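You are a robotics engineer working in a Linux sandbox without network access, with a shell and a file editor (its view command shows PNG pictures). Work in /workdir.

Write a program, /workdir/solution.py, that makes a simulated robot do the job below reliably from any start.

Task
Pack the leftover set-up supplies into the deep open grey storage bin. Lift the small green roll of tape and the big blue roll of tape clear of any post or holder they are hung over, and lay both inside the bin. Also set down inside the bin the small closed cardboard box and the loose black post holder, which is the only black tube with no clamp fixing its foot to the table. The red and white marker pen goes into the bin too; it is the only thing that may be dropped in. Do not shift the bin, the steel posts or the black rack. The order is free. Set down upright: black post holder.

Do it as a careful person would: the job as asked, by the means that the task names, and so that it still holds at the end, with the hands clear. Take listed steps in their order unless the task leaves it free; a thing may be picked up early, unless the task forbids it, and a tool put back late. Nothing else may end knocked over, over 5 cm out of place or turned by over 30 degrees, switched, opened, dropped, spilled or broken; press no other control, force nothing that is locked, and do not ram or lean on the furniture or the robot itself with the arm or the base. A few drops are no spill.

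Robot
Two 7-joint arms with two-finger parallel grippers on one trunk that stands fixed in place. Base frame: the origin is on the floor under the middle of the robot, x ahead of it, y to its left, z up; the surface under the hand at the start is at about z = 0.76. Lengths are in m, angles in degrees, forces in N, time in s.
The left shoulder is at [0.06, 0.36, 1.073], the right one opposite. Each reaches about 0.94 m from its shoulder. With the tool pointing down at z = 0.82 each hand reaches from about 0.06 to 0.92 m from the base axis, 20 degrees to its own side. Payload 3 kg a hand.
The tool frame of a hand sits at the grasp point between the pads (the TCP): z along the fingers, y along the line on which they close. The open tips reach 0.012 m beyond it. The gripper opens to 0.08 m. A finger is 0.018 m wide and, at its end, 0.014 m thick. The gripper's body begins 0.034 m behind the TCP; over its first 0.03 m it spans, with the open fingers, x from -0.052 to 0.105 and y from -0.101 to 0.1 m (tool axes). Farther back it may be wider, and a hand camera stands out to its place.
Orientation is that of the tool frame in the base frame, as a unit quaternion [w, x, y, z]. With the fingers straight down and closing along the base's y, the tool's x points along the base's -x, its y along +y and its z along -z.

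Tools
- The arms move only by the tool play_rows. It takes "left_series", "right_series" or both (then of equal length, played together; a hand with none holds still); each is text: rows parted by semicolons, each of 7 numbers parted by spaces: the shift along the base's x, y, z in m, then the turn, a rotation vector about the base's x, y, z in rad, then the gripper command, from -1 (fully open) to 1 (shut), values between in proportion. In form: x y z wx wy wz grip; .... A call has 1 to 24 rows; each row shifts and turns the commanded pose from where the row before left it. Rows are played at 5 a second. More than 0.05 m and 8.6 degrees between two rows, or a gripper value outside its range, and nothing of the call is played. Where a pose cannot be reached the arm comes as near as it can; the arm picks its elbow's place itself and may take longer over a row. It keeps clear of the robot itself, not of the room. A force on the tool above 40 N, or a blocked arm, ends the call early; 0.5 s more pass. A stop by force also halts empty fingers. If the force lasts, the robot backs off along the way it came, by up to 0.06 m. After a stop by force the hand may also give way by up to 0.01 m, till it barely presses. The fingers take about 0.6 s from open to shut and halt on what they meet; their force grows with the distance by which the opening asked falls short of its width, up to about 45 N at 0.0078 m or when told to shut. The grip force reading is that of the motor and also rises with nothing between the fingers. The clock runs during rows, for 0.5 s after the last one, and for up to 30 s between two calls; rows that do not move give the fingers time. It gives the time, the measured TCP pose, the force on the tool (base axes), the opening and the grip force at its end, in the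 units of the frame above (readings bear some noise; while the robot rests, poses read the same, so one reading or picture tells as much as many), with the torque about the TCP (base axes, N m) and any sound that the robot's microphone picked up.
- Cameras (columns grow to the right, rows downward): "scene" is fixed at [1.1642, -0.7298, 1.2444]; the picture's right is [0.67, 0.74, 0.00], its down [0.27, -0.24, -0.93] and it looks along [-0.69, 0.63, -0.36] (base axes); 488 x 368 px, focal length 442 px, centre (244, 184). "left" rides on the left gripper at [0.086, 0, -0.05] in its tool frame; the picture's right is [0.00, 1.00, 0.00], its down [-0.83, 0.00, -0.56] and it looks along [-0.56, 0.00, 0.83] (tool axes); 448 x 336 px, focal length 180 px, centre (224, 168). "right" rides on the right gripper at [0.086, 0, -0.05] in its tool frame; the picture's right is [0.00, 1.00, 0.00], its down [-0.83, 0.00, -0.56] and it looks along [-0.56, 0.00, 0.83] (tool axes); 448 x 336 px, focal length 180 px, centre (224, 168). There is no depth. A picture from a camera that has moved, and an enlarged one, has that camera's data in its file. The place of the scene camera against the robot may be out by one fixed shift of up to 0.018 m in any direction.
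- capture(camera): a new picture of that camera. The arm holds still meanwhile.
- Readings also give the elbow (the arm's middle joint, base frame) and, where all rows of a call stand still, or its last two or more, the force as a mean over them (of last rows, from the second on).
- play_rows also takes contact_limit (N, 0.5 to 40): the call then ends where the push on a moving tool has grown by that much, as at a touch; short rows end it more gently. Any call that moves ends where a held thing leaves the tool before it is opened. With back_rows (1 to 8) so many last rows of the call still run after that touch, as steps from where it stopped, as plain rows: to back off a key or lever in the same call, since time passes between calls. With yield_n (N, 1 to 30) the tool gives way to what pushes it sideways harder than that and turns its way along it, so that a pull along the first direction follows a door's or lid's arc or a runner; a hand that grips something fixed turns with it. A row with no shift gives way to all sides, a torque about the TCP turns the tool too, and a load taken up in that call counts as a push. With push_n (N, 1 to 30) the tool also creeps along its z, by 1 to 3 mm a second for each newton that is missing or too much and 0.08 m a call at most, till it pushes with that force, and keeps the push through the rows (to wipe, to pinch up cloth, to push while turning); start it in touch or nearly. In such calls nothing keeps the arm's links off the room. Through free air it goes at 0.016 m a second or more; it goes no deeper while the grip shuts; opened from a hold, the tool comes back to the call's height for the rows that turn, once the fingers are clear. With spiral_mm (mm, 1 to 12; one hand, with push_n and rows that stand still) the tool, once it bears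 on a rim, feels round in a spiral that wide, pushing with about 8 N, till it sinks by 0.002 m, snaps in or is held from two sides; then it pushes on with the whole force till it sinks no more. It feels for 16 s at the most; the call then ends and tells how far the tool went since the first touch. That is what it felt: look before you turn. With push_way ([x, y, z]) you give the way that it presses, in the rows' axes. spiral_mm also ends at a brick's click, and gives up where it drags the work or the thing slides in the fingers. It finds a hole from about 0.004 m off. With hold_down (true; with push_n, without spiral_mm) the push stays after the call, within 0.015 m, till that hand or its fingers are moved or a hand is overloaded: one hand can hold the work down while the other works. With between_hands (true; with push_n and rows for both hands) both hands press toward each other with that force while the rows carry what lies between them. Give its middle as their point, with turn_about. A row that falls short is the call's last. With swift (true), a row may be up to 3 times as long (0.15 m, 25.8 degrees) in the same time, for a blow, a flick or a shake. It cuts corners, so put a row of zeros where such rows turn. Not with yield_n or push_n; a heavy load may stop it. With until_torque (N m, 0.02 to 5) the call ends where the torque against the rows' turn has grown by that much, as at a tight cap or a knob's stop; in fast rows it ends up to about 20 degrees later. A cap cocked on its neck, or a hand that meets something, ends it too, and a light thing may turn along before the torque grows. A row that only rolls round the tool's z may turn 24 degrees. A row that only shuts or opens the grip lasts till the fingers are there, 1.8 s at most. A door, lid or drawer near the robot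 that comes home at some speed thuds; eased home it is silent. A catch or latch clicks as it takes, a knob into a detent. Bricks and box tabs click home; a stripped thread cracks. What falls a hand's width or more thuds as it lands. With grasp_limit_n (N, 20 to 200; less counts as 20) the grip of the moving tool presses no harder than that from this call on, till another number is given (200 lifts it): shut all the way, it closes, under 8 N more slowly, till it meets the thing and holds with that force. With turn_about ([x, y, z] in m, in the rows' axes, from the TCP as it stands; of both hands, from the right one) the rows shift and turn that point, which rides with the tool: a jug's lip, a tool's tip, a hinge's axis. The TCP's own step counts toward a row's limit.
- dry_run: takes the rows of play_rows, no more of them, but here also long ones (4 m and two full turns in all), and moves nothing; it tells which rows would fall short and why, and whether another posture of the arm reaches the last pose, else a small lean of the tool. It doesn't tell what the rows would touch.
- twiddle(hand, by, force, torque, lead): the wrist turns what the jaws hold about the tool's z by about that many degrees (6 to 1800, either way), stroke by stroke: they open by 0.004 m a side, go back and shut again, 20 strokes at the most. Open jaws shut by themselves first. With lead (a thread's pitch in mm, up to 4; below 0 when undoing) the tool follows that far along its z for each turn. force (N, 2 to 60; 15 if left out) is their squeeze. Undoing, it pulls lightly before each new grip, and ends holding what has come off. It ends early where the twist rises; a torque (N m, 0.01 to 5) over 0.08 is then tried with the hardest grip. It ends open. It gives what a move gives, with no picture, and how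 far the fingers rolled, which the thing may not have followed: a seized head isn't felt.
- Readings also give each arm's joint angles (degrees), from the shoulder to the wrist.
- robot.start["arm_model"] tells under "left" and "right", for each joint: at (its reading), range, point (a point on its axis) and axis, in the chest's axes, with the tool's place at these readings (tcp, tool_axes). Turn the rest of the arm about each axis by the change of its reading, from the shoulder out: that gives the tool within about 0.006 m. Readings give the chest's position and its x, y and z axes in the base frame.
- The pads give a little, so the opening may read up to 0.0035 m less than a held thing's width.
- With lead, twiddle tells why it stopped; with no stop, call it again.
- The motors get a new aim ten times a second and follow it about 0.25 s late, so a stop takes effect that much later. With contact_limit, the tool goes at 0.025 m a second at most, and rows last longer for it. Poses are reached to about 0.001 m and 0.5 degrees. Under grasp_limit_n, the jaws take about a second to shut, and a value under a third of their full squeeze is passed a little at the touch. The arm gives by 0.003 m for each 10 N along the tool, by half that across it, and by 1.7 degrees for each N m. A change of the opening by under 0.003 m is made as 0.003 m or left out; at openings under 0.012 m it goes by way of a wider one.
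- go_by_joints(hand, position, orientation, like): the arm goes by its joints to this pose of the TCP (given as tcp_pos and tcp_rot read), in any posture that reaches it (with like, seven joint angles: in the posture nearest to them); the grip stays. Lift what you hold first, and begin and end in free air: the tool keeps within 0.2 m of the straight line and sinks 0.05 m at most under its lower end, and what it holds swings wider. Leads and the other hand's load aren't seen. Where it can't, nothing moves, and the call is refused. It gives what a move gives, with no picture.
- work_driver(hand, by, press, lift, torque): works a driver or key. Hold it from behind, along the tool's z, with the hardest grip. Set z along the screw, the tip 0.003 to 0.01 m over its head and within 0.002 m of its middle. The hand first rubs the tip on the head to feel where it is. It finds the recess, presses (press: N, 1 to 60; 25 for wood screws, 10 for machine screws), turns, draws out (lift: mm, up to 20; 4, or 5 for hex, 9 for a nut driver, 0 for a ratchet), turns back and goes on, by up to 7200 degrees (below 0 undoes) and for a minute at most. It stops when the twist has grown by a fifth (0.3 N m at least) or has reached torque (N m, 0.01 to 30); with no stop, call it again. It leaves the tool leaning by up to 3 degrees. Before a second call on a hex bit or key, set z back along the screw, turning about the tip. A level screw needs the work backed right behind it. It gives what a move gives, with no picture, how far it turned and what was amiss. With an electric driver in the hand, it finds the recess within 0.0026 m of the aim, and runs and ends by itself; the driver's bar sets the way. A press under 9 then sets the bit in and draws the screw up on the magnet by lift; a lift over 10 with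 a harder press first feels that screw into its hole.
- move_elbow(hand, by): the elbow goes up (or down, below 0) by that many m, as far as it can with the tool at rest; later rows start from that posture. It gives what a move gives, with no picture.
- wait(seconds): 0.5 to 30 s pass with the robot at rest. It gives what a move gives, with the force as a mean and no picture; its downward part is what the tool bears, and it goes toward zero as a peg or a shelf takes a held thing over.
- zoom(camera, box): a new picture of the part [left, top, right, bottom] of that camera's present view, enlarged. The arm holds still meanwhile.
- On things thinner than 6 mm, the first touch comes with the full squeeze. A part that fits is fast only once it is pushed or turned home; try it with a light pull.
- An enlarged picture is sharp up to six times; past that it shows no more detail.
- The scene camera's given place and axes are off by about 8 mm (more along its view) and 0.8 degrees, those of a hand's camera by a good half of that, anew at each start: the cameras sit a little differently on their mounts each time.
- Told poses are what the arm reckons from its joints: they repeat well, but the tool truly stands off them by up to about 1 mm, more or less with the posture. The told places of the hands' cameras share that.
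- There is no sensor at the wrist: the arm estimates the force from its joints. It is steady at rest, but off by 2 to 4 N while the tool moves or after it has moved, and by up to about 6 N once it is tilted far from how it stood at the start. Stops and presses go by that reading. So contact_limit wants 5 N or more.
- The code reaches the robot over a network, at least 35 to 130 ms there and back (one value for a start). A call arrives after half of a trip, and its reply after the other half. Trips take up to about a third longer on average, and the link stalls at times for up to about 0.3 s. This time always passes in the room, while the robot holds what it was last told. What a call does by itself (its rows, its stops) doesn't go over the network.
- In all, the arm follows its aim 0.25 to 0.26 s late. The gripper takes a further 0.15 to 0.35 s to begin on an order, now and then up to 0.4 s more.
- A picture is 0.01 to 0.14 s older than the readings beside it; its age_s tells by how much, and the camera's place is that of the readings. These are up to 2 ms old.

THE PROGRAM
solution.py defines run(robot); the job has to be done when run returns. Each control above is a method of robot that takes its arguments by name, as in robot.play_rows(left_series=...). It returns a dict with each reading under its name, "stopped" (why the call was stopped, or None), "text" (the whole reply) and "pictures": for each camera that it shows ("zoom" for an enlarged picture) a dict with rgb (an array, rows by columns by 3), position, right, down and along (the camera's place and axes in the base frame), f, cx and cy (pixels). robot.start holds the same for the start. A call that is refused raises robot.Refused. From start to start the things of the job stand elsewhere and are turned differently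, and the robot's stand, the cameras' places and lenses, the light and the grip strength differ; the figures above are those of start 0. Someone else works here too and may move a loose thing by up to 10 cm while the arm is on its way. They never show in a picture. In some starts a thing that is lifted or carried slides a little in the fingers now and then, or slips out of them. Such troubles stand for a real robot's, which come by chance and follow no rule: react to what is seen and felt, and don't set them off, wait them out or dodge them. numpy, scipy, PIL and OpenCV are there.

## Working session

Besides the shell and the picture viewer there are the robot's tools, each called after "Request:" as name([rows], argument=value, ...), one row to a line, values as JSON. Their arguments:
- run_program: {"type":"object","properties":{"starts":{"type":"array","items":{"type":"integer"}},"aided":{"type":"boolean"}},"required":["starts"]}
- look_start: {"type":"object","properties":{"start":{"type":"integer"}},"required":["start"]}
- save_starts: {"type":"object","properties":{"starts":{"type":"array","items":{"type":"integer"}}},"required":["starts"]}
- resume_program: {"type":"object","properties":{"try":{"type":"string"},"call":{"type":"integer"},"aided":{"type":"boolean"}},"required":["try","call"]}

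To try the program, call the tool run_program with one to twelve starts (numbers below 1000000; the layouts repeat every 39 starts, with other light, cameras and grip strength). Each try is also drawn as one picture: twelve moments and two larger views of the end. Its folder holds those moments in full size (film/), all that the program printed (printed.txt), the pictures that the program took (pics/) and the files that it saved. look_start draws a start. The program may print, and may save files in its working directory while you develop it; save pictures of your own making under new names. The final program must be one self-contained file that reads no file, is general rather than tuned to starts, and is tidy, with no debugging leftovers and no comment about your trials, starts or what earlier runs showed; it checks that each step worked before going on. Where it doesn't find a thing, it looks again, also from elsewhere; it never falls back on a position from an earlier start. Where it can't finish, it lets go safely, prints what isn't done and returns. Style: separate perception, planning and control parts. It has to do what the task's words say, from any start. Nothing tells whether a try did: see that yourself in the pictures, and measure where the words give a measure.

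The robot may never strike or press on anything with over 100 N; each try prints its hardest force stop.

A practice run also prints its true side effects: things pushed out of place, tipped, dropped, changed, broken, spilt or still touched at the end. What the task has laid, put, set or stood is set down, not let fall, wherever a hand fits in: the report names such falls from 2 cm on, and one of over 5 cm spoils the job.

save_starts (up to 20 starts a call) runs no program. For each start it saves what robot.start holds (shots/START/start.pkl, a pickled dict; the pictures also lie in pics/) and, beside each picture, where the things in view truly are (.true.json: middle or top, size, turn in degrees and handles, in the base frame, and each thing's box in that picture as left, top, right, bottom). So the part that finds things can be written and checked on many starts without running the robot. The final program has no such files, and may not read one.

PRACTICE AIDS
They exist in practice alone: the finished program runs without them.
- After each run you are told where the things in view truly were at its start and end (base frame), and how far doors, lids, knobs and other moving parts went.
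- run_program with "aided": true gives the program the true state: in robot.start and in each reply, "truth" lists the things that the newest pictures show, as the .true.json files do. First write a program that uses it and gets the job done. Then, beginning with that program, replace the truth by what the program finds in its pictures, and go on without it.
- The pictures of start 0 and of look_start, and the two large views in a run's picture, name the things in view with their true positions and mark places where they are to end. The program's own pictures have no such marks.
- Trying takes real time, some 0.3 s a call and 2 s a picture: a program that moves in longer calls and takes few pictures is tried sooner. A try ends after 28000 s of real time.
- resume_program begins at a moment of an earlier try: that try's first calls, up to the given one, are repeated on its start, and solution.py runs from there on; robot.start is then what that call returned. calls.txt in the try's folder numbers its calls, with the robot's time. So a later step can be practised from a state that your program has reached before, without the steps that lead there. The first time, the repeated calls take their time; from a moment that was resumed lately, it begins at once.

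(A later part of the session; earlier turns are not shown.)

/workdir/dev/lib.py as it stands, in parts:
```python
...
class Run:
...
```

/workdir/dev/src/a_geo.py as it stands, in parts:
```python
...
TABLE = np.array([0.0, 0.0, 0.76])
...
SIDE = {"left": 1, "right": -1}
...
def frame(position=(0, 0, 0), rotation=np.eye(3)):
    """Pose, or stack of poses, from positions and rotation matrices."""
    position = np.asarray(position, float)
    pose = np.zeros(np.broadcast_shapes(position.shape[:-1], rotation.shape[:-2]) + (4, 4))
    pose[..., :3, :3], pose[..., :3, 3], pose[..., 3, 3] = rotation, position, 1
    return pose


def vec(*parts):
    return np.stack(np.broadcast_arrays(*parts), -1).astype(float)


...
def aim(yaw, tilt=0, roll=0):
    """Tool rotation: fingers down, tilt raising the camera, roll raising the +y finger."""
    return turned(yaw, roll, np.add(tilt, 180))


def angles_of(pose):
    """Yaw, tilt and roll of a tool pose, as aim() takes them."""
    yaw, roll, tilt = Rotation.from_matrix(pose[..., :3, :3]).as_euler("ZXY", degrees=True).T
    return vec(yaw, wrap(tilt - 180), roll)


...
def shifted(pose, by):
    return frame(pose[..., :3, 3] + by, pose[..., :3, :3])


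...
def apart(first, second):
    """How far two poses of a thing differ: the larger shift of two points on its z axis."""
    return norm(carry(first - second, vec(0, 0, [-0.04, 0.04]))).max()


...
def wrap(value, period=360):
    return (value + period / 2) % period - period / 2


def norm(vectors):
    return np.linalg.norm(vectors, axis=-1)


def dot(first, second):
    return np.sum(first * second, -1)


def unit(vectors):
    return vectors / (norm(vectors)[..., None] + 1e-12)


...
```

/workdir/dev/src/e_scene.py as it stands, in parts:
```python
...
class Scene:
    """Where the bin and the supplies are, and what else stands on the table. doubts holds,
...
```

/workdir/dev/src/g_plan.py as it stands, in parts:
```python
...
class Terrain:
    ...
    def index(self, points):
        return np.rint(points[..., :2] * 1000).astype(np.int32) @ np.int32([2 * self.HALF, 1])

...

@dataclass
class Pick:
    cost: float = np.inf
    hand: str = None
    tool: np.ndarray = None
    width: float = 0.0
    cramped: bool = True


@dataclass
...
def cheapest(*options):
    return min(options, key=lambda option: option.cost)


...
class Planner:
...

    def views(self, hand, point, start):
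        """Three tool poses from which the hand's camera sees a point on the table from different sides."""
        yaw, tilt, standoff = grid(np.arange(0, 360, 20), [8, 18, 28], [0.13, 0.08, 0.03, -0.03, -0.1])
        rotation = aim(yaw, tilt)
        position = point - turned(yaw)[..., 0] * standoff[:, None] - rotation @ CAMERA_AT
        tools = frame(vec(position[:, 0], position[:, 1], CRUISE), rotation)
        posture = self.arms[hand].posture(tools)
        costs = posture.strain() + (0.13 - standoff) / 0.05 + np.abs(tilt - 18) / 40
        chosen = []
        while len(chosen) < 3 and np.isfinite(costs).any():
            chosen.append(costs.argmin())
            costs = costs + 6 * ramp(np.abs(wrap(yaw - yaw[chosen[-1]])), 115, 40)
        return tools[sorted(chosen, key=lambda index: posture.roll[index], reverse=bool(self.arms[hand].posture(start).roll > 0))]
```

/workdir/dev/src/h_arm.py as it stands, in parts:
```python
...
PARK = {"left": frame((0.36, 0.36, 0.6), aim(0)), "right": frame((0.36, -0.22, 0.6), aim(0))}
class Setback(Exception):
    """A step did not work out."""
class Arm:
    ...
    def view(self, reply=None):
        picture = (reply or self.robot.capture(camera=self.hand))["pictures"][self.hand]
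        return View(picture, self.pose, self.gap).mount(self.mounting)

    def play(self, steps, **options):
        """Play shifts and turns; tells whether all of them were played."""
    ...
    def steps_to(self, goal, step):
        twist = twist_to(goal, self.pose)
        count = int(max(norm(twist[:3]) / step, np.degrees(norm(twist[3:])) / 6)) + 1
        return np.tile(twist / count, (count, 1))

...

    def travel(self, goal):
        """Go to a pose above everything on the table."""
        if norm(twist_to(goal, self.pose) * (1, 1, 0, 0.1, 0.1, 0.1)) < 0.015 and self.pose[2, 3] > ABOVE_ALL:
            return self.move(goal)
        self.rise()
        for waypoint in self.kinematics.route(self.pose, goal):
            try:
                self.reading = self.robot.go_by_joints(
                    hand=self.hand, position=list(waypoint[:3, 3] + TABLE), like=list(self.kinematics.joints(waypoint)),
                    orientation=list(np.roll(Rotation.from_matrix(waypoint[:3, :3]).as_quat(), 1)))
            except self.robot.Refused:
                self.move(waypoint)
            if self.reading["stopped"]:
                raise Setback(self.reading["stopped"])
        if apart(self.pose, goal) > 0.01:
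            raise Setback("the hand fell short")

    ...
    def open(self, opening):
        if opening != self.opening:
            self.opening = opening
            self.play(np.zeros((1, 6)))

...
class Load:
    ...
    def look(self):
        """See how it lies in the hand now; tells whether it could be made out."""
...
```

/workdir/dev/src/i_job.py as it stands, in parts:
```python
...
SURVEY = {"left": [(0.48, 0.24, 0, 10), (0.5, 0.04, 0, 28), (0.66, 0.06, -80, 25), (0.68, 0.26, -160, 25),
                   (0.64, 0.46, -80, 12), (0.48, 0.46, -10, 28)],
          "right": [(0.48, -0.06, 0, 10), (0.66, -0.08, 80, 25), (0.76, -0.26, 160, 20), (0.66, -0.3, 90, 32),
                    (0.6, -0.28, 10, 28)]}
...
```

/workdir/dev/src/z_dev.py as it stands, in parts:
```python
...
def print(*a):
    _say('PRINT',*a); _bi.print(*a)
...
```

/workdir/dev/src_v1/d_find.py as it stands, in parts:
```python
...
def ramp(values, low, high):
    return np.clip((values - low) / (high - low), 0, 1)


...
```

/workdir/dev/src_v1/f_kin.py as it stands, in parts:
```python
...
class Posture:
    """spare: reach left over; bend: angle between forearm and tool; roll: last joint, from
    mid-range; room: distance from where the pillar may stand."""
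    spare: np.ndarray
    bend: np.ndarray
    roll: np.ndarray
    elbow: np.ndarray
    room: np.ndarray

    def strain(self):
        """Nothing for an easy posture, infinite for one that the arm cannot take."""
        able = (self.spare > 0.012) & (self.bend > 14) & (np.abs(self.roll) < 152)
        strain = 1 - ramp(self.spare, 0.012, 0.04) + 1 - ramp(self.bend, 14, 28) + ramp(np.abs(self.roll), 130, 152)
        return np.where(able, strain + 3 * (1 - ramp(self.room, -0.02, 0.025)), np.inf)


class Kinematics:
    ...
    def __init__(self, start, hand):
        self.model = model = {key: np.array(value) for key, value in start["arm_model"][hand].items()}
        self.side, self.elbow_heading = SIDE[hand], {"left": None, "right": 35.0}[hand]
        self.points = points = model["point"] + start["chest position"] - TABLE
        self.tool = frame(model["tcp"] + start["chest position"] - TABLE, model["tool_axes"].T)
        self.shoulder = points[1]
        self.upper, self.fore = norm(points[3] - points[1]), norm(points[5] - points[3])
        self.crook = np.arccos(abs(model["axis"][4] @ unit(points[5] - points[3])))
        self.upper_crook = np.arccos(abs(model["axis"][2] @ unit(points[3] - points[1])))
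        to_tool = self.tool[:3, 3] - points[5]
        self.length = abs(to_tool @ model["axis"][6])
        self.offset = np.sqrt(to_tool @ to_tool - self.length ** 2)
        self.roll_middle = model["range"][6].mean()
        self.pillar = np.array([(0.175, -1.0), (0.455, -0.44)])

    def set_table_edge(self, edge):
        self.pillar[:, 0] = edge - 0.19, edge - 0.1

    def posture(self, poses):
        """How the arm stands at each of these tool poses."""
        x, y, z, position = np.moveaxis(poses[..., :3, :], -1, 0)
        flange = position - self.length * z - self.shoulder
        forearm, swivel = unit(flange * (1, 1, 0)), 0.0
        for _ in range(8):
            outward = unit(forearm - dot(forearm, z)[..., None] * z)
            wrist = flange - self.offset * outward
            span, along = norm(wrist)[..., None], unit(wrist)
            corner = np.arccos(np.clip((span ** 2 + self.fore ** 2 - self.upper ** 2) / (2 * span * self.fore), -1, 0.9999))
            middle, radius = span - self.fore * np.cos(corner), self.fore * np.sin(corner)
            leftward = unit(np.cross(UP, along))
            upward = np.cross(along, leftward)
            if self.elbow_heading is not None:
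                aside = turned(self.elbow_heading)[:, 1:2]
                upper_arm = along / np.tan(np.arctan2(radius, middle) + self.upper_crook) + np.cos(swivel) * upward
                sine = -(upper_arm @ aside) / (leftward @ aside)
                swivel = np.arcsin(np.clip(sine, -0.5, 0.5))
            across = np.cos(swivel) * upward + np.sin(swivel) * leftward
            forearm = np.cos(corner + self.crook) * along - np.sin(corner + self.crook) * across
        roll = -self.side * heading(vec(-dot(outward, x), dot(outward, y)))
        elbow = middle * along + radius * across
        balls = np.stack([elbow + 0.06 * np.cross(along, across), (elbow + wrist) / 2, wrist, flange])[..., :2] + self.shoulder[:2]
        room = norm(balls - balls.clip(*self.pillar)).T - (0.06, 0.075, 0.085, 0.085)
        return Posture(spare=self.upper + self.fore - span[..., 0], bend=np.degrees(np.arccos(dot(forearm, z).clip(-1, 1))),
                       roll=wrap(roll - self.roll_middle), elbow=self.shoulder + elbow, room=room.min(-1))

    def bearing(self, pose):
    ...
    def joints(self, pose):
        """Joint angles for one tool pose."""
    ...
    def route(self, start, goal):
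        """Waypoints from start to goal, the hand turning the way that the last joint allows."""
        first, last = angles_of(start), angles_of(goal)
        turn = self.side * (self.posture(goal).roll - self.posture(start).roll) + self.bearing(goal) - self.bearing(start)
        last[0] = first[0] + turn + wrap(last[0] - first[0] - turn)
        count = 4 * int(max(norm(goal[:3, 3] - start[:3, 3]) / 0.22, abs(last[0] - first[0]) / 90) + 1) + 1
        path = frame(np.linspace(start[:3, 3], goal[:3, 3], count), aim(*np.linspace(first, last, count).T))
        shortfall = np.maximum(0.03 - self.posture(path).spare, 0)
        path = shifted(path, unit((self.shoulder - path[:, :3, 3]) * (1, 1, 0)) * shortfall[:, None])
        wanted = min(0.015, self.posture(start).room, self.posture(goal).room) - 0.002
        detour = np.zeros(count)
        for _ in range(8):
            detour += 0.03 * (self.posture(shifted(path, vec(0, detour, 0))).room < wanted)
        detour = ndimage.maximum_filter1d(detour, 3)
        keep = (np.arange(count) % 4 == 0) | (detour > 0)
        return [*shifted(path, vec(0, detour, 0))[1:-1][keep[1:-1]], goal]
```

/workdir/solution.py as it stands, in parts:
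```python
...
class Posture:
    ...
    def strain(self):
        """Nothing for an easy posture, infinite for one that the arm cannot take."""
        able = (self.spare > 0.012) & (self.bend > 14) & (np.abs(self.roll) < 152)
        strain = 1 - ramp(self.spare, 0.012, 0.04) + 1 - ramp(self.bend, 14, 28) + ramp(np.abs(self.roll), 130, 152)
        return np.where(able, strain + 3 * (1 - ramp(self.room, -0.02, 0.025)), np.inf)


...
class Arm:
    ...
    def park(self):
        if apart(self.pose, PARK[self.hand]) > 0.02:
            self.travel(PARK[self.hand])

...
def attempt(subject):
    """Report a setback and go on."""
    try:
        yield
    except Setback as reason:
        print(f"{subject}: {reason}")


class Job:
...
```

View /workdir/runs/015_start25/film.png

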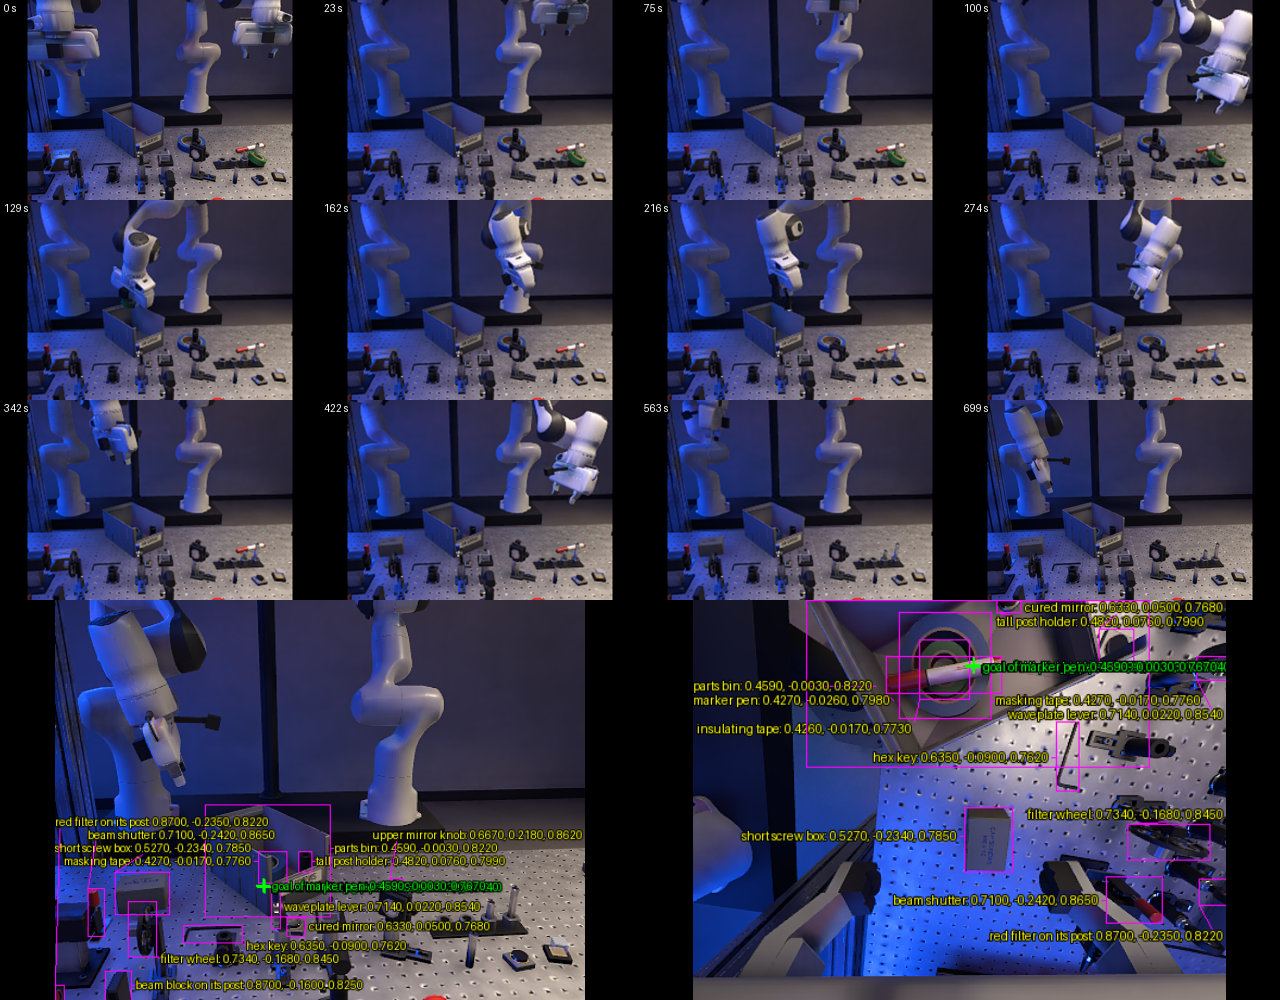

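```bash
cd /workdir/dev; cp -r src src_v2; python - <<'E'
import re
def sub(f,a,b):
    s=open(f).read(); assert s.count(a)==1,(f,a,s.count(a)); open(f,'w').write(s.replace(a,b))
f='src/f_kin.py'
sub(f,'''    mid-range; room: distance from where the pillar may stand."""''','''    mid-range; room: distance from the pillar."""''')
sub(f,'''        able = (self.spare > 0.012) & (self.bend > 14) & (np.abs(self.roll) < 152)
''','''        able = (self.spare > 0.012) & (self.bend > 14) & (np.abs(self.roll) < 152) & (self.room > 0.008)
''')
sub(f,'strain + 3 * (1 - ramp(self.room, -0.02, 0.025))','strain + 3 * ramp(self.room, 0.04, 0.008)')
sub(f,'''        self.pillar = np.array([(0.175, -1.0), (0.455, -0.44)])

    def set_table_edge(self, edge):
        self.pillar[:, 0] = edge - 0.19, edge - 0.1
''','''        self.pillar, self.caution = np.array([(0.175, -1.0), (0.455, -0.44)]), 0.0

    def place_pillar(self, edge, post=None):
        """Narrow down where the pillar stands, from the table's edge and the post that is screwed to the table."""
        self.pillar[:, 0] = edge - 0.187, edge - 0.103
        if post is not None:
            self.pillar[1, 1] = post[1, 3] - 0.87
''')
sub(f,'''        balls = np.stack([elbow + 0.06 * np.cross(along, across), (elbow + wrist) / 2, wrist, flange])[..., :2] + self.shoulder[:2]
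        room = norm(balls - balls.clip(*self.pillar)).T - (0.06, 0.075, 0.085, 0.085)
        return Posture(spare=self.upper + self.fore - span[..., 0], bend=np.degrees(np.arccos(dot(forearm, z).clip(-1, 1))),
                       roll=wrap(roll - self.roll_middle), elbow=self.shoulder + elbow, room=room.min(-1))
''','''        housing, palm = elbow + 0.075 * np.cross(along, across), flange + (self.length - 0.08) * z
        balls = [(0.058, 0.5 * elbow), (0.058, 0.8 * elbow), (0.04, housing - 0.018 * along), (0.04, housing + 0.018 * along),
                 (0.052, (housing + wrist - 0.28 * forearm) / 2), (0.05, wrist + 0.08 * unit(np.cross(forearm, z))),
                 *[(0.06, wrist - back * forearm) for back in (0.28, 0.21, 0.14, 0.07, 0)],
                 (0.065, flange - 0.02 * z), (0.08, flange + 0.08 * z),
                 (0.045, palm + 0.07 * y), (0.045, palm - 0.07 * y), (0.035, palm + 0.085 * x)]
        return Posture(spare=self.upper + self.fore - span[..., 0], bend=np.degrees(np.arccos(dot(forearm, z).clip(-1, 1))),
                       roll=wrap(roll - self.roll_middle), elbow=self.shoulder + elbow, room=self.room(balls))

    def room(self, balls):
        """Distance from the pillar of the nearest of some balls, each a radius and a place from the shoulder."""
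        radii, places = zip(*balls)
        places = (np.stack(places, -2) + self.shoulder)[..., :2]
        return (norm(places - places.clip(*self.pillar)) - radii).min(-1) - self.caution
''')
sub(f,'''        wanted = min(0.015, self.posture(start).room, self.posture(goal).room) - 0.002
        detour = np.zeros(count)
        for _ in range(8):
            detour += 0.03 * (self.posture(shifted(path, vec(0, detour, 0))).room < wanted)
        detour = ndimage.maximum_filter1d(detour, 3)
        keep = (np.arange(count) % 4 == 0) | (detour > 0)
        return [*shifted(path, vec(0, detour, 0))[1:-1][keep[1:-1]], goal]
''','''        detour = np.zeros(count)
        for _ in range(10):
            detour += 0.03 * (self.posture(shifted(path, vec(0, detour, 0))).room < 0.015)
        path = shifted(path, vec(0, ndimage.maximum_filter1d(detour, 3), 0))
        close = ndimage.maximum_filter1d((self.posture(path).room < 0.04) | (detour > 0), 3)
        return [*path[1:-1][((np.arange(count) % 4 == 0) | close)[1:-1]], goal]
''')
f='src/g_plan.py'
sub(f,'''@dataclass
class Drag:''','''@dataclass
class Look:
    cost: float = np.inf
    hand: str = None
    tools: list = ()


@dataclass
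class Drag:''')
sub(f,'''    def views(self, hand, point, start):
        """Three tool poses from which the hand's camera sees a point on the table from different sides."""
''','''    def look(self, hand, point, start):
        """Three tool poses from which the hand's camera sees a point on the table from different sides."""
''')
s=open(f).read(); i=s.index('        chosen = []\n')
open(f,'w').write(s[:i]+'''        chosen, total = [], 0
        for _ in range(3):
            chosen.append(costs.argmin())
            total += costs.min()
            costs = costs + 6 * ramp(np.abs(wrap(yaw - yaw[chosen[-1]])), 115, 40)
        chosen.sort(key=posture.roll.take, reverse=bool(self.arms[hand].posture(start).roll > 0))
        return cheapest(Look(), Look(total, hand, tools[chosen]))
''')
f='src/h_arm.py'
s=open(f).read(); i=s.index('        for waypoint in self.kinematics.route'); j=s.index('        if apart(self.pose, goal) > 0.01')
s=s[:i]+'''        for waypoint in self.kinematics.route(self.pose, goal):
            origin = self.pose, self.reading[self.hand + "_joint angles"]
            if not self.hop(waypoint, self.kinematics.joints(waypoint)):
                setback = Setback(self.reading["stopped"])
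                if "blocked" in self.reading["stopped"]:
                    self.kinematics.caution += 0.01
                    self.hop(*origin)
                raise setback
'''+s[j:]
s=s.replace('''    def travel(self, goal):
        """Go to a pose above everything on the table."""''','''    def hop(self, goal, joints):
        """Go to a pose close by, in a given posture; tells whether nothing stopped the arm."""
        try:
            self.reading = self.robot.go_by_joints(
                hand=self.hand, position=list(goal[:3, 3] + TABLE), like=list(joints),
                orientation=list(np.roll(Rotation.from_matrix(goal[:3, :3]).as_quat(), 1)))
        except self.robot.Refused:
            self.play(self.steps_to(goal, 0.03))
        return not self.reading["stopped"]

    def travel(self, goal):
        """Go to a pose above everything on the table. A blocked arm backs out and keeps wider of the pillar."""''')
open(f,'w').write(s)
E
cat > k6.py <<'E'
from lib import *
R=Run('015_start25'); K=R.K['right']; K.place_pillar(0.36,frame((0,0.431,0))); P=Planner(Scene(),R.K)
def show(a,b):
    for w in K.route(a,b):
        q=K.joints(w); ps=K.posture(w)
        print('  ',w[:3,3].round(2),angles_of(w).round(),'q',q.round(),'room %.3f'%ps.room,'elbow',ps.elbow.round(2))
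v=R.view(56); print('park from',v.tool[:3,3]); show(v.tool,PARK['right'])
for h in SIDE: t=P.look(h,np.array([0.516,-0.233,0]),PARK[h]); print(h,t.cost)
a=PARK['right']
for b in t.tools: show(a,b); a=b; print()
print('survey'); a=frame((0.465,-0.248,0.374),aim(0))
for x,y,yaw,tilt in SURVEY['right']:
    b=frame((x,y,0.28),aim(yaw,tilt)); show(a,b); a=b; print()
E
python k6.py; grep -n "upper arm" -B3 -A2 ../runs/015_start25/log.txt | cut -c1-170
```

```text
park from [ 0.6793 -0.2339  0.2301]
   [ 0.65 -0.14  0.26] [165.  16.   0.] q [  35.   12.  -14.  116.  -11.   41. -135.] room 0.028 elbow [ 0.19 -0.29  0.61]
   [ 0.63 -0.11  0.29] [150.  15.   0.] q [  35.    9.   -9.  112.  -14.   51. -115.] room 0.029 elbow [ 0.17 -0.3   0.61]
   [ 0.6  -0.08  0.32] [135.  13.   0.] q [ 35.   8.  -4. 108. -14.  62. -98.] room 0.033 elbow [ 0.17 -0.29  0.61]
   [ 0.57 -0.08  0.35] [120.  12.   0.] q [ 35.   5.  -3. 106. -12.  70. -83.] room 0.027 elbow [ 0.15 -0.3   0.62]
   [ 0.55 -0.08  0.38] [105.  10.   0.] q [ 35.   2.  -2. 105. -10.  77. -69.] room 0.020 elbow [ 0.14 -0.31  0.63]
   [ 0.52 -0.05  0.42] [90.  9.  0.] q [ 35.   2.   2.  99.  -7.  84. -52.] room 0.026 elbow [ 0.14 -0.3   0.63]
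   [ 0.49 -0.05  0.45] [75.  7.  0.] q [ 35.  -1.   3.  99.  -4.  88. -37.] room 0.021 elbow [ 0.12 -0.31  0.63]
   [ 0.47 -0.04  0.48] [60.  6.  0.] q [ 35.  -4.   3.  98.  -2.  92. -21.] room 0.019 elbow [ 0.1  -0.32  0.63]
   [ 0.44 -0.22  0.51] [45.  4.  0.] q [ 35. -24. -11. 114.  -6.  95. -20.] room 0.030 elbow [ 0.02 -0.41  0.63]
   [ 0.41 -0.22  0.54] [30.  3.  0.] q [ 35. -28.  -9. 112.  -5.  99.  -4.] room 0.033 elbow [ 0.01 -0.42  0.63]
   [ 0.39 -0.22  0.57] [15.  1.  0.] q [ 35. -31.  -8. 110.  -4. 102.  13.] room 0.033 elbow [-0.01 -0.42  0.63]
   [ 0.36 -0.22  0.6 ] [-0.  0.  0.] q [ 35. -33.  -6. 107.  -3. 106.  29.] room 0.042 elbow [-0.02 -0.43  0.62]
left 1.2000000000000002
right 16.58954785606467
   [ 0.38 -0.22  0.57] [2. 2. 0.] q [ 35. -32.  -7. 111.  -3. 102.  26.] room 0.035 elbow [-0.01 -0.42  0.62]
   [ 0.4  -0.22  0.54] [3. 3. 0.] q [ 35. -30.  -9. 113.  -3.  99.  24.] room 0.032 elbow [-0.   -0.42  0.63]
   [ 0.42 -0.22  0.51] [ 5.  4. -0.] q [ 35. -27. -10. 115.  -3.  95.  21.] room 0.033 elbow [ 0.01 -0.41  0.63]
   [ 0.44 -0.18  0.48] [7. 6. 0.] q [ 35. -21.  -9. 115.  -1.  91.  20.] room 0.027 elbow [ 0.04 -0.39  0.64]
   [ 0.46 -0.03  0.45] [8. 8. 0.] q [ 35.  -3.   3. 101.   4.  88.  29.] room 0.018 elbow [ 0.11 -0.32  0.63]
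   [ 0.48 -0.03  0.42] [10.  9.  0.] q [ 35.   1.   1. 101.   4.  86.  26.] room 0.022 elbow [ 0.13 -0.31  0.63]
   [ 0.5  -0.03  0.38] [12. 10.  0.] q [ 35.   5.   0. 100.   4.  85.  23.] room 0.032 elbow [ 0.15 -0.3   0.62]
   [ 0.52 -0.06  0.35] [13. 12.  0.] q [ 35.   7.  -3. 102.   4.  83.  17.] room 0.031 elbow [ 0.16 -0.3   0.62]
   [ 0.54 -0.09  0.32] [15. 14.  0.] q [ 35.   9.  -7. 103.   4.  81.  12.] room 0.032 elbow [ 0.17 -0.29  0.61]
   [ 0.57 -0.11  0.29] [17. 15.  0.] q [ 35.  13. -11. 103.   4.  80.   6.] room 0.036 elbow [ 0.19 -0.29  0.6 ]
   [ 0.59 -0.17  0.26] [18. 16.  0.] q [ 35.  15. -17. 105.   4.  77.  -2.] room 0.033 elbow [ 0.2  -0.29  0.6 ]
   [ 0.61 -0.2   0.23] [20. 18.  0.] q [ 35.  20. -20. 103.   5.  76.  -8.] room 0.042 elbow [ 0.22 -0.28  0.58]

   [ 0.61 -0.2   0.23] [20. 18.  0.] q [ 35.  20. -20. 103.   5.  76.  -8.] room 0.042 elbow [ 0.22 -0.28  0.58]

   [ 0.58 -0.2   0.23] [38. 18.  0.] q [ 35.  15. -17. 109.  -2.  73. -19.] room 0.033 elbow [ 0.2  -0.29  0.6 ]
   [ 0.56 -0.17  0.23] [55. 18.  0.] q [ 35.  12. -12. 114.  -7.  70. -28.] room 0.032 elbow [ 0.19 -0.29  0.61]
   [ 0.54 -0.14  0.23] [72. 18.  0.] q [ 35.   9.  -7. 118. -12.  67. -38.] room 0.031 elbow [ 0.17 -0.29  0.61]
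   [ 0.52 -0.11  0.23] [90. 18.  0.] q [ 35.   6.  -2. 122. -17.  63. -48.] room 0.031 elbow [ 0.16 -0.3   0.62]
   [ 0.49 -0.11  0.23] [108.  18.   0.] q [ 35.   1.   0. 130. -21.  57. -60.] room 0.019 elbow [ 0.13 -0.31  0.63]
   [ 0.47 -0.11  0.23] [125.  18.   0.] q [ 35.  -4.   1. 137. -24.  50. -73.] room 0.016 elbow [ 0.11 -0.33  0.63]
   [ 0.45 -0.11  0.23] [142.  18.   0.] q [ 35. -10.   2. 144. -25.  43. -87.] room 0.018 elbow [ 0.08 -0.34  0.64]
   [ 0.43 -0.2   0.23] [160.  18.   0.] q [  35.  -24.  -10.  160.  -30.   35. -111.] room 0.029 elbow [ 0.02 -0.4   0.63]

survey
   [ 0.47 -0.11  0.35] [-0.  2.  0.] q [ 35. -12.  -4. 126.   1.  68.  31.] room 0.013 elbow [ 0.07 -0.36  0.64]
   [ 0.47 -0.06  0.33] [-0.  5.  0.] q [ 35.  -5.  -0. 121.   3.  68.  33.] room 0.015 elbow [ 0.1  -0.33  0.64]
   [ 0.48 -0.02  0.3 ] [-0.  8.  0.] q [ 35.   2.   3. 116.   5.  68.  36.] room 0.028 elbow [ 0.14 -0.3   0.63]
   [ 0.48 -0.06  0.28] [-0. 10.  0.] q [ 35.   1.  -1. 120.   6.  67.  31.] room 0.018 elbow [ 0.13 -0.31  0.63]

   [ 0.52 -0.06  0.28] [20. 14.  0.] q [ 35.  10.  -4. 108.   3.  75.  10.] room 0.040 elbow [ 0.17 -0.29  0.61]
   [ 0.57 -0.07  0.28] [40. 18.  0.] q [ 35.  19.  -5.  95.  -1.  83. -10.] room 0.063 elbow [ 0.21 -0.26  0.59]
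   [ 0.66 -0.08  0.28] [80. 25.  0.] q [ 35.  33.  -6.  75. -16.  88. -48.] room 0.087 elbow [ 0.26 -0.23  0.53]

   [ 0.76 -0.26  0.28] [160.  20.   0.] q [  35.   23.  -29.  100.    2.   41. -151.] room 0.041 elbow [ 0.24 -0.28  0.57]

   [ 0.74 -0.27  0.28] [142.  23.   0.] q [  35.   19.  -27.  105.  -12.   42. -124.] room 0.032 elbow [ 0.22 -0.29  0.59]
   [ 0.71 -0.28  0.28] [125.  26.   0.] q [  35.   17.  -25.  107.  -22.   49. -100.] room 0.027 elbow [ 0.21 -0.3   0.59]
   [ 0.68 -0.29  0.28] [108.  29.   0.] q [ 35.  16. -24. 107. -27.  59. -81.] room 0.026 elbow [ 0.21 -0.3   0.6 ]
   [ 0.66 -0.3   0.28] [90. 32.  0.] q [ 35.  17. -23. 104. -26.  70. -66.] room 0.030 elbow [ 0.21 -0.29  0.59]

   [ 0.64 -0.3   0.28] [70. 31.  0.] q [ 35.  20. -24.  98. -18.  81. -53.] room 0.038 elbow [ 0.23 -0.28  0.58]
   [ 0.63 -0.29  0.28] [50. 30.  0.] q [ 35.  23. -26.  94.  -9.  89. -39.] room 0.042 elbow [ 0.24 -0.28  0.58]
   [ 0.62 -0.29  0.28] [30. 29.  0.] q [ 35.  23. -28.  92.  -0.  94. -24.] room 0.040 elbow [ 0.24 -0.28  0.57]
   [ 0.6  -0.28  0.28] [10. 28.  0.] q [ 35.  22. -31.  95.   8.  95.  -8.] room 0.033 elbow [ 0.23 -0.29  0.58]

55-[226 358s  60c]    confirm box [54, 55, 56] 1.27 err [-0.2, -0.2, 0.0] yaw 0.2 tilt 0/0
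56-[226 358s  61c] PICK box right 12.4 cramped [0.616, -0.233, 0.044] [96.0, 22.0, 0.0]
57-[226 358s  61c] DRAG box left 5.3 [0.616, -0.233, 0.065] [-30.0, -10.0, 0.0] [-0.1, 0.0, 0.0]
58:[232 366s  61c] TEXT the right upper arm leant on something, up to 8 N chest position: [-0.0003, -0.0
59:[233 369s  61c] TEXT the right upper arm leant on something, up to 8 N chest position: [-0.0001, -0.0
60-[242 383s  61c]    confirm box [57] 1.13 err [0.1, -0.4, 0.0] yaw -0.1 tilt 0/0
61-[244 386s  61c]    confirm box [58] 0.98 err [0.5, 0.0, 0.0] yaw 0.3 tilt 0/0
```

```bash
cd /workdir/dev; cat > z_stress.py <<'E'


def run(robot):
    job=Job(robot); arm=job.arms['right']; K=arm.kinematics; K.place_pillar(0.36,frame((0,0.431,0)))
    job.arms['left'].park(); rng=np.random.default_rng(1); out=[]
    hop=arm.hop
    def spy(goal,joints):
        o=hop(goal,joints); q=np.array(arm.reading['right_joint angles']); t=arm.reading['text']
        out.append('%s %s like %s got %s room %.3f %s %s'%(goal[:3,3].round(2),angles_of(goal).round(),np.round(joints[:4]),q[:4].round(),K.posture(goal).room,t[t.index('leant')-20:t.index('leant')+35] if 'leant' in t else '',arm.reading['stopped'] or ''))
        return o
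    arm.hop=spy
    for k in range(14):
        T=frame(vec(rng.uniform(.4,.65,200),rng.uniform(-.4,-.05,200),0.23),aim(rng.uniform(0,360,200),rng.uniform(0,30,200)))
        p=K.posture(T); ok=np.flatnonzero(np.isfinite(p.strain())&(p.room<0.02))
        with attempt('x'):
            arm.travel(T[ok[0]])
            if k%3==2: arm.park()
    open('log.txt','w').write('\n'.join(out))
    print(len(out),'hops',sum('leant' in o for o in out),'leant')
E
cat src/[a-i]_*.py z_stress.py > ../solution.py
```

```text
(no output)
```

Request:
run_program(starts=[25], aided=true)

```text
start 25: the program ran to its end; ended at 166 s after 133 calls; force stops 0; side effects: none; picture: runs/016_start25/film.png
truly, at the start (base frame, m): masking tape middle [0.52, 0.233, 0.772], turned -90.0 degrees; short screw box middle [0.616, -0.233, 0.785], turned -84.0 degrees; insulating tape middle [0.66, 0.435, 0.784], turned -90.0 degrees; tall post holder middle [0.515, 0.25, 0.795], turned -90.0 degrees; marker pen middle [0.566, 0.459, 0.769], turned -74.0 degrees; parts bin middle [0.459, -0.003, 0.822], turned 125.0 degrees; beam shutter middle [0.71, -0.242, 0.865], slid to 0.0 (shut 0.0, open 0.025); filter wheel middle [0.734, -0.168, 0.845], turned to 0.0 degrees (shut 0.0, open 270.0); waveplate lever middle [0.714, 0.022, 0.854], turned to -0.0 degrees (shut 0.0, open 46.0); beam block on its post middle [0.87, -0.16, 0.825], turned 0.0 degrees; red filter on its post middle [0.87, -0.235, 0.822], turned 0.0 degrees; hex key middle [0.635, -0.09, 0.762], turned -90.0 degrees; long optical post middle [0.66, 0.429, 0.803], turned -90.0 degrees; grey filter on its post middle [0.87, -0.31, 0.822], turned 0.0 degrees; short optical post middle [0.66,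 0.39, 0.791], turned -90.0 degrees; upper mirror knob middle [0.667, 0.218, 0.862], turned to 0.0 degrees (shut 0.0, open 120.0)
truly, at the end (base frame, m): masking tape middle [0.52, 0.233, 0.772], turned -90.0 degrees; short screw box middle [0.616, -0.233, 0.785], turned -84.0 degrees; insulating tape middle [0.66, 0.435, 0.784], turned -90.0 degrees; tall post holder middle [0.515, 0.25, 0.795], turned -90.0 degrees; marker pen middle [0.566, 0.459, 0.769], turned -74.0 degrees; parts bin middle [0.459, -0.003, 0.822], turned 125.0 degrees; beam shutter middle [0.71, -0.242, 0.865], slid to 0.0 (shut 0.0, open 0.025); filter wheel middle [0.734, -0.168, 0.845], turned to 0.0 degrees (shut 0.0, open 270.0); red filter on its post middle [0.87, -0.235, 0.822], turned 0.0 degrees; hex key middle [0.635, -0.09, 0.762], turned -90.0 degrees; beam block on its post middle [0.87, -0.16, 0.825], turned 0.0 degrees; waveplate lever middle [0.714, 0.022, 0.854], turned to -0.0 degrees (shut 0.0, open 46.0); laser emergency stop middle [1.025, -0.325, 0.838], slid to 0.0 (shut 0.0, open 0.006)
truly, parts that move: beam shutter slides from 0 (shut) to 25 (open) mm: 0 at the start, 0 to 0 on the way, 0 at the end; filter wheel turns from 0 (shut) to 270 (open) degrees: 0 at the start, 0 to 0 on the way, 0 at the end; waveplate lever turns from 0 (shut) to 46 (open) degrees: -0 at the start, -0 to -0 on the way, -0 at the end; upper mirror knob turns from 0 (shut) to 120 (open) degrees: 0 at the start, 0 to 0 on the way, 0 at the end; laser key switch turns from 0 (shut) to 90 (open) degrees: 0 at the start, 0 to 0 on the way, 0 at the end; emission button slides from 0 (shut) to 4 (open) mm: -0 at the start, -0 to -0 on the way, -0 at the end; laser emergency stop slides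 from 0 (shut) to 6 (open) mm: 0 at the start, 0 to 0 on the way, 0 at the end; current dial turns from 0 (shut) to 270 (open) degrees: 0 at the start, 0 to 0 on the way, 0 at the end
131 hops 0 leant
```

```bash
cd /workdir; cut -c1-140 runs/016_start25/log.txt | awk 'NR%2==1' | head -70
```

```text
[ 0.66 -0.2   0.31] [-3.  0. -0.] like [ 35.  14. -22. 101.] got [ 34.  14. -20. 101.] room 0.022  
[ 0.65 -0.21  0.26] [-10.   1.   0.] like [ 35.  14. -22. 110.] got [ 33.  13. -21. 110.] room 0.021  
[ 0.63 -0.22  0.23] [-31.   3.   0.] like [ 35.  14. -23. 113.] got [ 38.  14. -26. 114.] room 0.022  
[ 0.63 -0.19  0.23] [-66.   6.   0.] like [ 35.  13. -21. 114.] got [ 37.  14. -23. 114.] room 0.023  
[ 0.61 -0.17  0.23] [-63.   7.   0.] like [ 35.  11. -18. 117.] got [ 34.  11. -17. 117.] room 0.020  
[ 0.57 -0.15  0.23] [-24.   6.   0.] like [ 35.   9. -15. 119.] got [ 33.   8. -13. 120.] room 0.018  
[ 0.54 -0.11  0.23] [16.  5.  0.] like [ 35.   7.  -8. 121.] got [ 35.   7.  -8. 121.] room 0.024  
[ 0.51 -0.09  0.23] [56.  4.  0.] like [ 35.   3.  -4. 126.] got [ 35.   3.  -4. 126.] room 0.019  
[ 0.48 -0.08  0.23] [96.  3.  0.] like [ 35.  -0.  -0. 131.] got [ 36.  -0.  -1. 132.] room 0.016  
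[ 0.45 -0.06  0.23] [136.   2.   0.] like [ 35.  -4.   3. 136.] got [ 38.  -4.   1. 136.] room 0.018  
[ 0.42 -0.09  0.28] [136.   1.   0.] like [ 35. -14.   1. 140.] got [ 36. -14.   1. 140.] room 0.023  
[ 0.41 -0.15  0.37] [97.  1.  0.] like [ 35. -28.  -3. 138.] got [ 34. -28.  -3. 138.] room 0.051  
[ 0.36 -0.22  0.6 ] [-0.  0.  0.] like [ 35. -33.  -6. 107.] got [ 36. -34.  -6. 107.] room 0.042  
[ 0.41 -0.16  0.37] [52.  6.  0.] like [ 35. -24.  -4. 134.] got [ 36. -24.  -5. 134.] room 0.040  
[ 0.43 -0.11  0.28] [73.  8.  0.] like [ 35. -11.   1. 135.] got [ 34. -11.   1. 135.] room 0.016  
[ 0.44 -0.07  0.23] [68. 10.  0.] like [ 35.  -2.   3. 132.] got [ 35.  -2.   3. 132.] room 0.020  
[ 0.44 -0.06  0.23] [38. 11.  0.] like [ 35.   1.   4. 128.] got [ 35.   1.   4. 128.] room 0.025  
[ 0.43 -0.04  0.23] [ 8. 12.  0.] like [ 35.   2.   3. 127.] got [ 34.   2.   4. 127.] room 0.027  
[ 0.43 -0.03  0.23] [-22.  14.   0.] like [ 35.   1.   3. 129.] got [ 34.   1.   4. 129.] room 0.025  
[ 0.43 -0.04  0.23] [-52.  15.   0.] like [ 35.  -4.   2. 136.] got [ 33.  -4.   4. 136.] room 0.017  
[ 0.42 -0.15  0.23] [-83.  17.   0.] like [ 35. -17.  -9. 152.] got [ 33. -17.  -7. 152.] room 0.019  
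[ 0.44 -0.03  0.23] [-82.  17.   0.] like [ 35.  -5.   3. 140.] got [ 35.  -5.   3. 140.] room 0.018  
[ 0.47 -0.03  0.23] [-49.  15.   0.] like [ 35.   2.  -0. 129.] got [ 34.   2.   1. 129.] room 0.022  
[ 0.49 -0.06  0.23] [-17.  13.   0.] like [ 35.   6.  -4. 121.] got [ 31.   6.   1. 122.] room 0.029  
[ 0.52 -0.09  0.23] [15. 12.  0.] like [ 35.   9.  -6. 117.] got [ 34.   9.  -6. 117.] room 0.033  
[ 0.55 -0.15  0.23] [48. 10.  0.] like [ 35.   8. -11. 119.] got [ 30.   8.  -6. 119.] room 0.021  
[ 0.58 -0.15  0.23] [80.  9.  0.] like [ 35.  10. -12. 118.] got [ 32.  10.  -9. 118.] room 0.026  
[ 0.57 -0.06  0.28] [84.  7.  0.] like [ 35.  11.  -3. 109.] got [ 35.  10.  -3. 110.] room 0.042  
[ 0.51 -0.04  0.37] [60.  5.  0.] like [ 35.   1.   2. 107.] got [ 38.   1.  -1. 107.] room 0.023  
[ 0.45 -0.19  0.46] [36.  3.  0.] like [ 35. -23.  -9. 119.] got [ 34. -22.  -8. 119.] room 0.030  
[ 0.39 -0.22  0.55] [12.  1.  0.] like [ 35. -32.  -8. 113.] got [ 36. -32.  -8. 113.] room 0.033  
[ 0.41 -0.18  0.48] [73.  1.  0.] like [ 35. -29.  -6. 122.] got [ 34. -28.  -6. 122.] room 0.049  
[ 0.44 -0.16  0.42] [110.   2.   0.] like [ 35. -24.  -6. 127.] got [ 35. -24.  -6. 128.] room 0.036  
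[ 0.47 -0.05  0.35] [146.   2.   0.] like [ 35.  -8.   3. 122.] got [ 35.  -8.   3. 122.] room 0.019  
[ 0.49 -0.03  0.29] [-177.    3.    0.] like [ 35.  -1.   2. 123.] got [ 36.  -1.   2. 123.] room 0.020  
[ 0.52 -0.1   0.23] [-141.    3.    0.] like [ 35.   1.  -6. 131.] got [ 30.   1.  -1. 131.] room 0.010  
[ 0.52 -0.05  0.23] [-169.   16.   -0.] like [ 35.   2.  -0. 133.] got [ 34.   2.   1. 133.] room 0.021  
[ 0.52 -0.11  0.23] [163.  28.   0.] like [ 35.  -3.  -5. 140.] got [ 32.  -3.  -2. 140.] room 0.010  
[ 0.48 -0.08  0.23] [142.  16.  -0.] like [ 35.  -2.   2. 136.] got [ 35.  -2.   2. 136.] room 0.018  
[ 0.44 -0.17  0.23] [122.   4.   0.] like [ 35. -15.  -7. 148.] got [ 32. -15.  -4. 148.] room 0.020  
[ 0.42 -0.18  0.32] [91.  3. -0.] like [ 35. -26.  -7. 143.] got [ 35. -26.  -6. 143.] room 0.038  
[ 0.4  -0.19  0.41] [61.  2. -0.] like [ 35. -32.  -7. 134.] got [ 36. -32.  -7. 134.] room 0.046  
[ 0.38 -0.21  0.51] [30.  1. -0.] like [ 35. -35.  -6. 123.] got [ 34. -35.  -6. 123.] room 0.040  
[ 0.36 -0.22  0.6 ] [-0.  0.  0.] like [ 35. -33.  -6. 107.] got [ 36. -33.  -7. 107.] room 0.042  
[ 0.41 -0.21  0.51] [3. 3. 0.] like [ 35. -29.  -9. 118.] got [ 34. -29.  -8. 118.] room 0.034  
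[ 0.45 -0.05  0.42] [6. 7. 0.] like [ 35.  -8.   1. 111.] got [ 38.  -8.  -2. 111.] room 0.018  
[ 0.5  -0.04  0.32] [ 9. 10.  0.] like [ 35.   4.  -1. 110.] got [ 37.   4.  -3. 110.] room 0.026  
[ 0.55 -0.19  0.23] [12. 13.  0.] like [ 35.   8. -16. 119.] got [ 34.   8. -16. 120.] room 0.012  
[ 0.58 -0.19  0.23] [12. 11.  0.] like [ 35.  12. -18. 114.] got [ 33.  12. -16. 115.] room 0.022  
[ 0.62 -0.26  0.23] [11.  9.  0.] like [ 35.  15. -26. 112.] got [ 32.  14. -23. 112.] room 0.019  
[ 0.62 -0.23  0.23] [55.  7.  0.] like [ 35.  14. -22. 113.] got [ 31.  14. -18. 113.] room 0.023  
[ 0.63 -0.23  0.23] [100.   6.   0.] like [ 35.  12. -22. 117.] got [ 30.  12. -16. 116.] room 0.018  
[ 0.63 -0.2   0.23] [144.   4.   0.] like [ 35.  12. -20. 117.] got [ 30.  12. -14. 117.] room 0.021  
[ 0.64 -0.26  0.23] [-172.    3.    0.] like [ 35.  11. -26. 119.] got [ 36.  11. -28. 119.] room 0.009  
[ 0.59 -0.08  0.29] [157.   2.  -0.] like [ 35.   9.  -7. 110.] got [ 37.   9.  -8. 110.] room 0.033  
[ 0.54 -0.04  0.35] [125.   2.  -0.] like [ 35.   4.  -1. 107.] got [ 41.   4.  -7. 107.] room 0.027  
[ 0.5  -0.03  0.42] [94.  1. -0.] like [ 35.  -2.   2. 106.] got [ 42.  -3.  -5. 106.] room 0.018  
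[ 0.45 -0.23  0.48] [63.  1. -0.] like [ 35. -27. -13. 120.] got [ 33. -26. -12. 120.] room 0.022  
[ 0.41 -0.23  0.54] [31.  0. -0.] like [ 35. -31.  -9. 115.] got [ 36. -31. -10. 115.] room 0.027  
[ 0.36 -0.22  0.6 ] [-0.  0.  0.] like [ 35. -33.  -6. 107.] got [ 36. -34.  -7. 107.] room 0.042  
[ 0.4  -0.2   0.51] [30.  5. -0.] like [ 35. -28.  -7. 116.] got [ 36. -28.  -8. 117.] room 0.044  
[ 0.45 -0.19  0.42] [61. 10. -0.] like [ 35. -19.  -7. 122.] got [ 36. -19.  -8. 122.] room 0.024  
[ 0.49 -0.08  0.32] [91. 15. -0.] like [ 35.  -1.   2. 117.] got [ 40.  -1.  -3. 117.] room 0.019  
[ 0.54 -0.15  0.23] [121.  20.   0.] like [ 35.   2.  -7. 130.] got [ 35.   2.  -6. 130.] room 0.010  
[ 0.57 -0.19  0.23] [89. 21. -0.] like [ 35.   9. -11. 119.] got [ 32.   9.  -9. 119.] room 0.024  
[ 0.6  -0.35  0.23] [57. 23.  0.] like [ 35.  14. -30. 113.] got [ 33.  14. -28. 114.] room 0.013  
```

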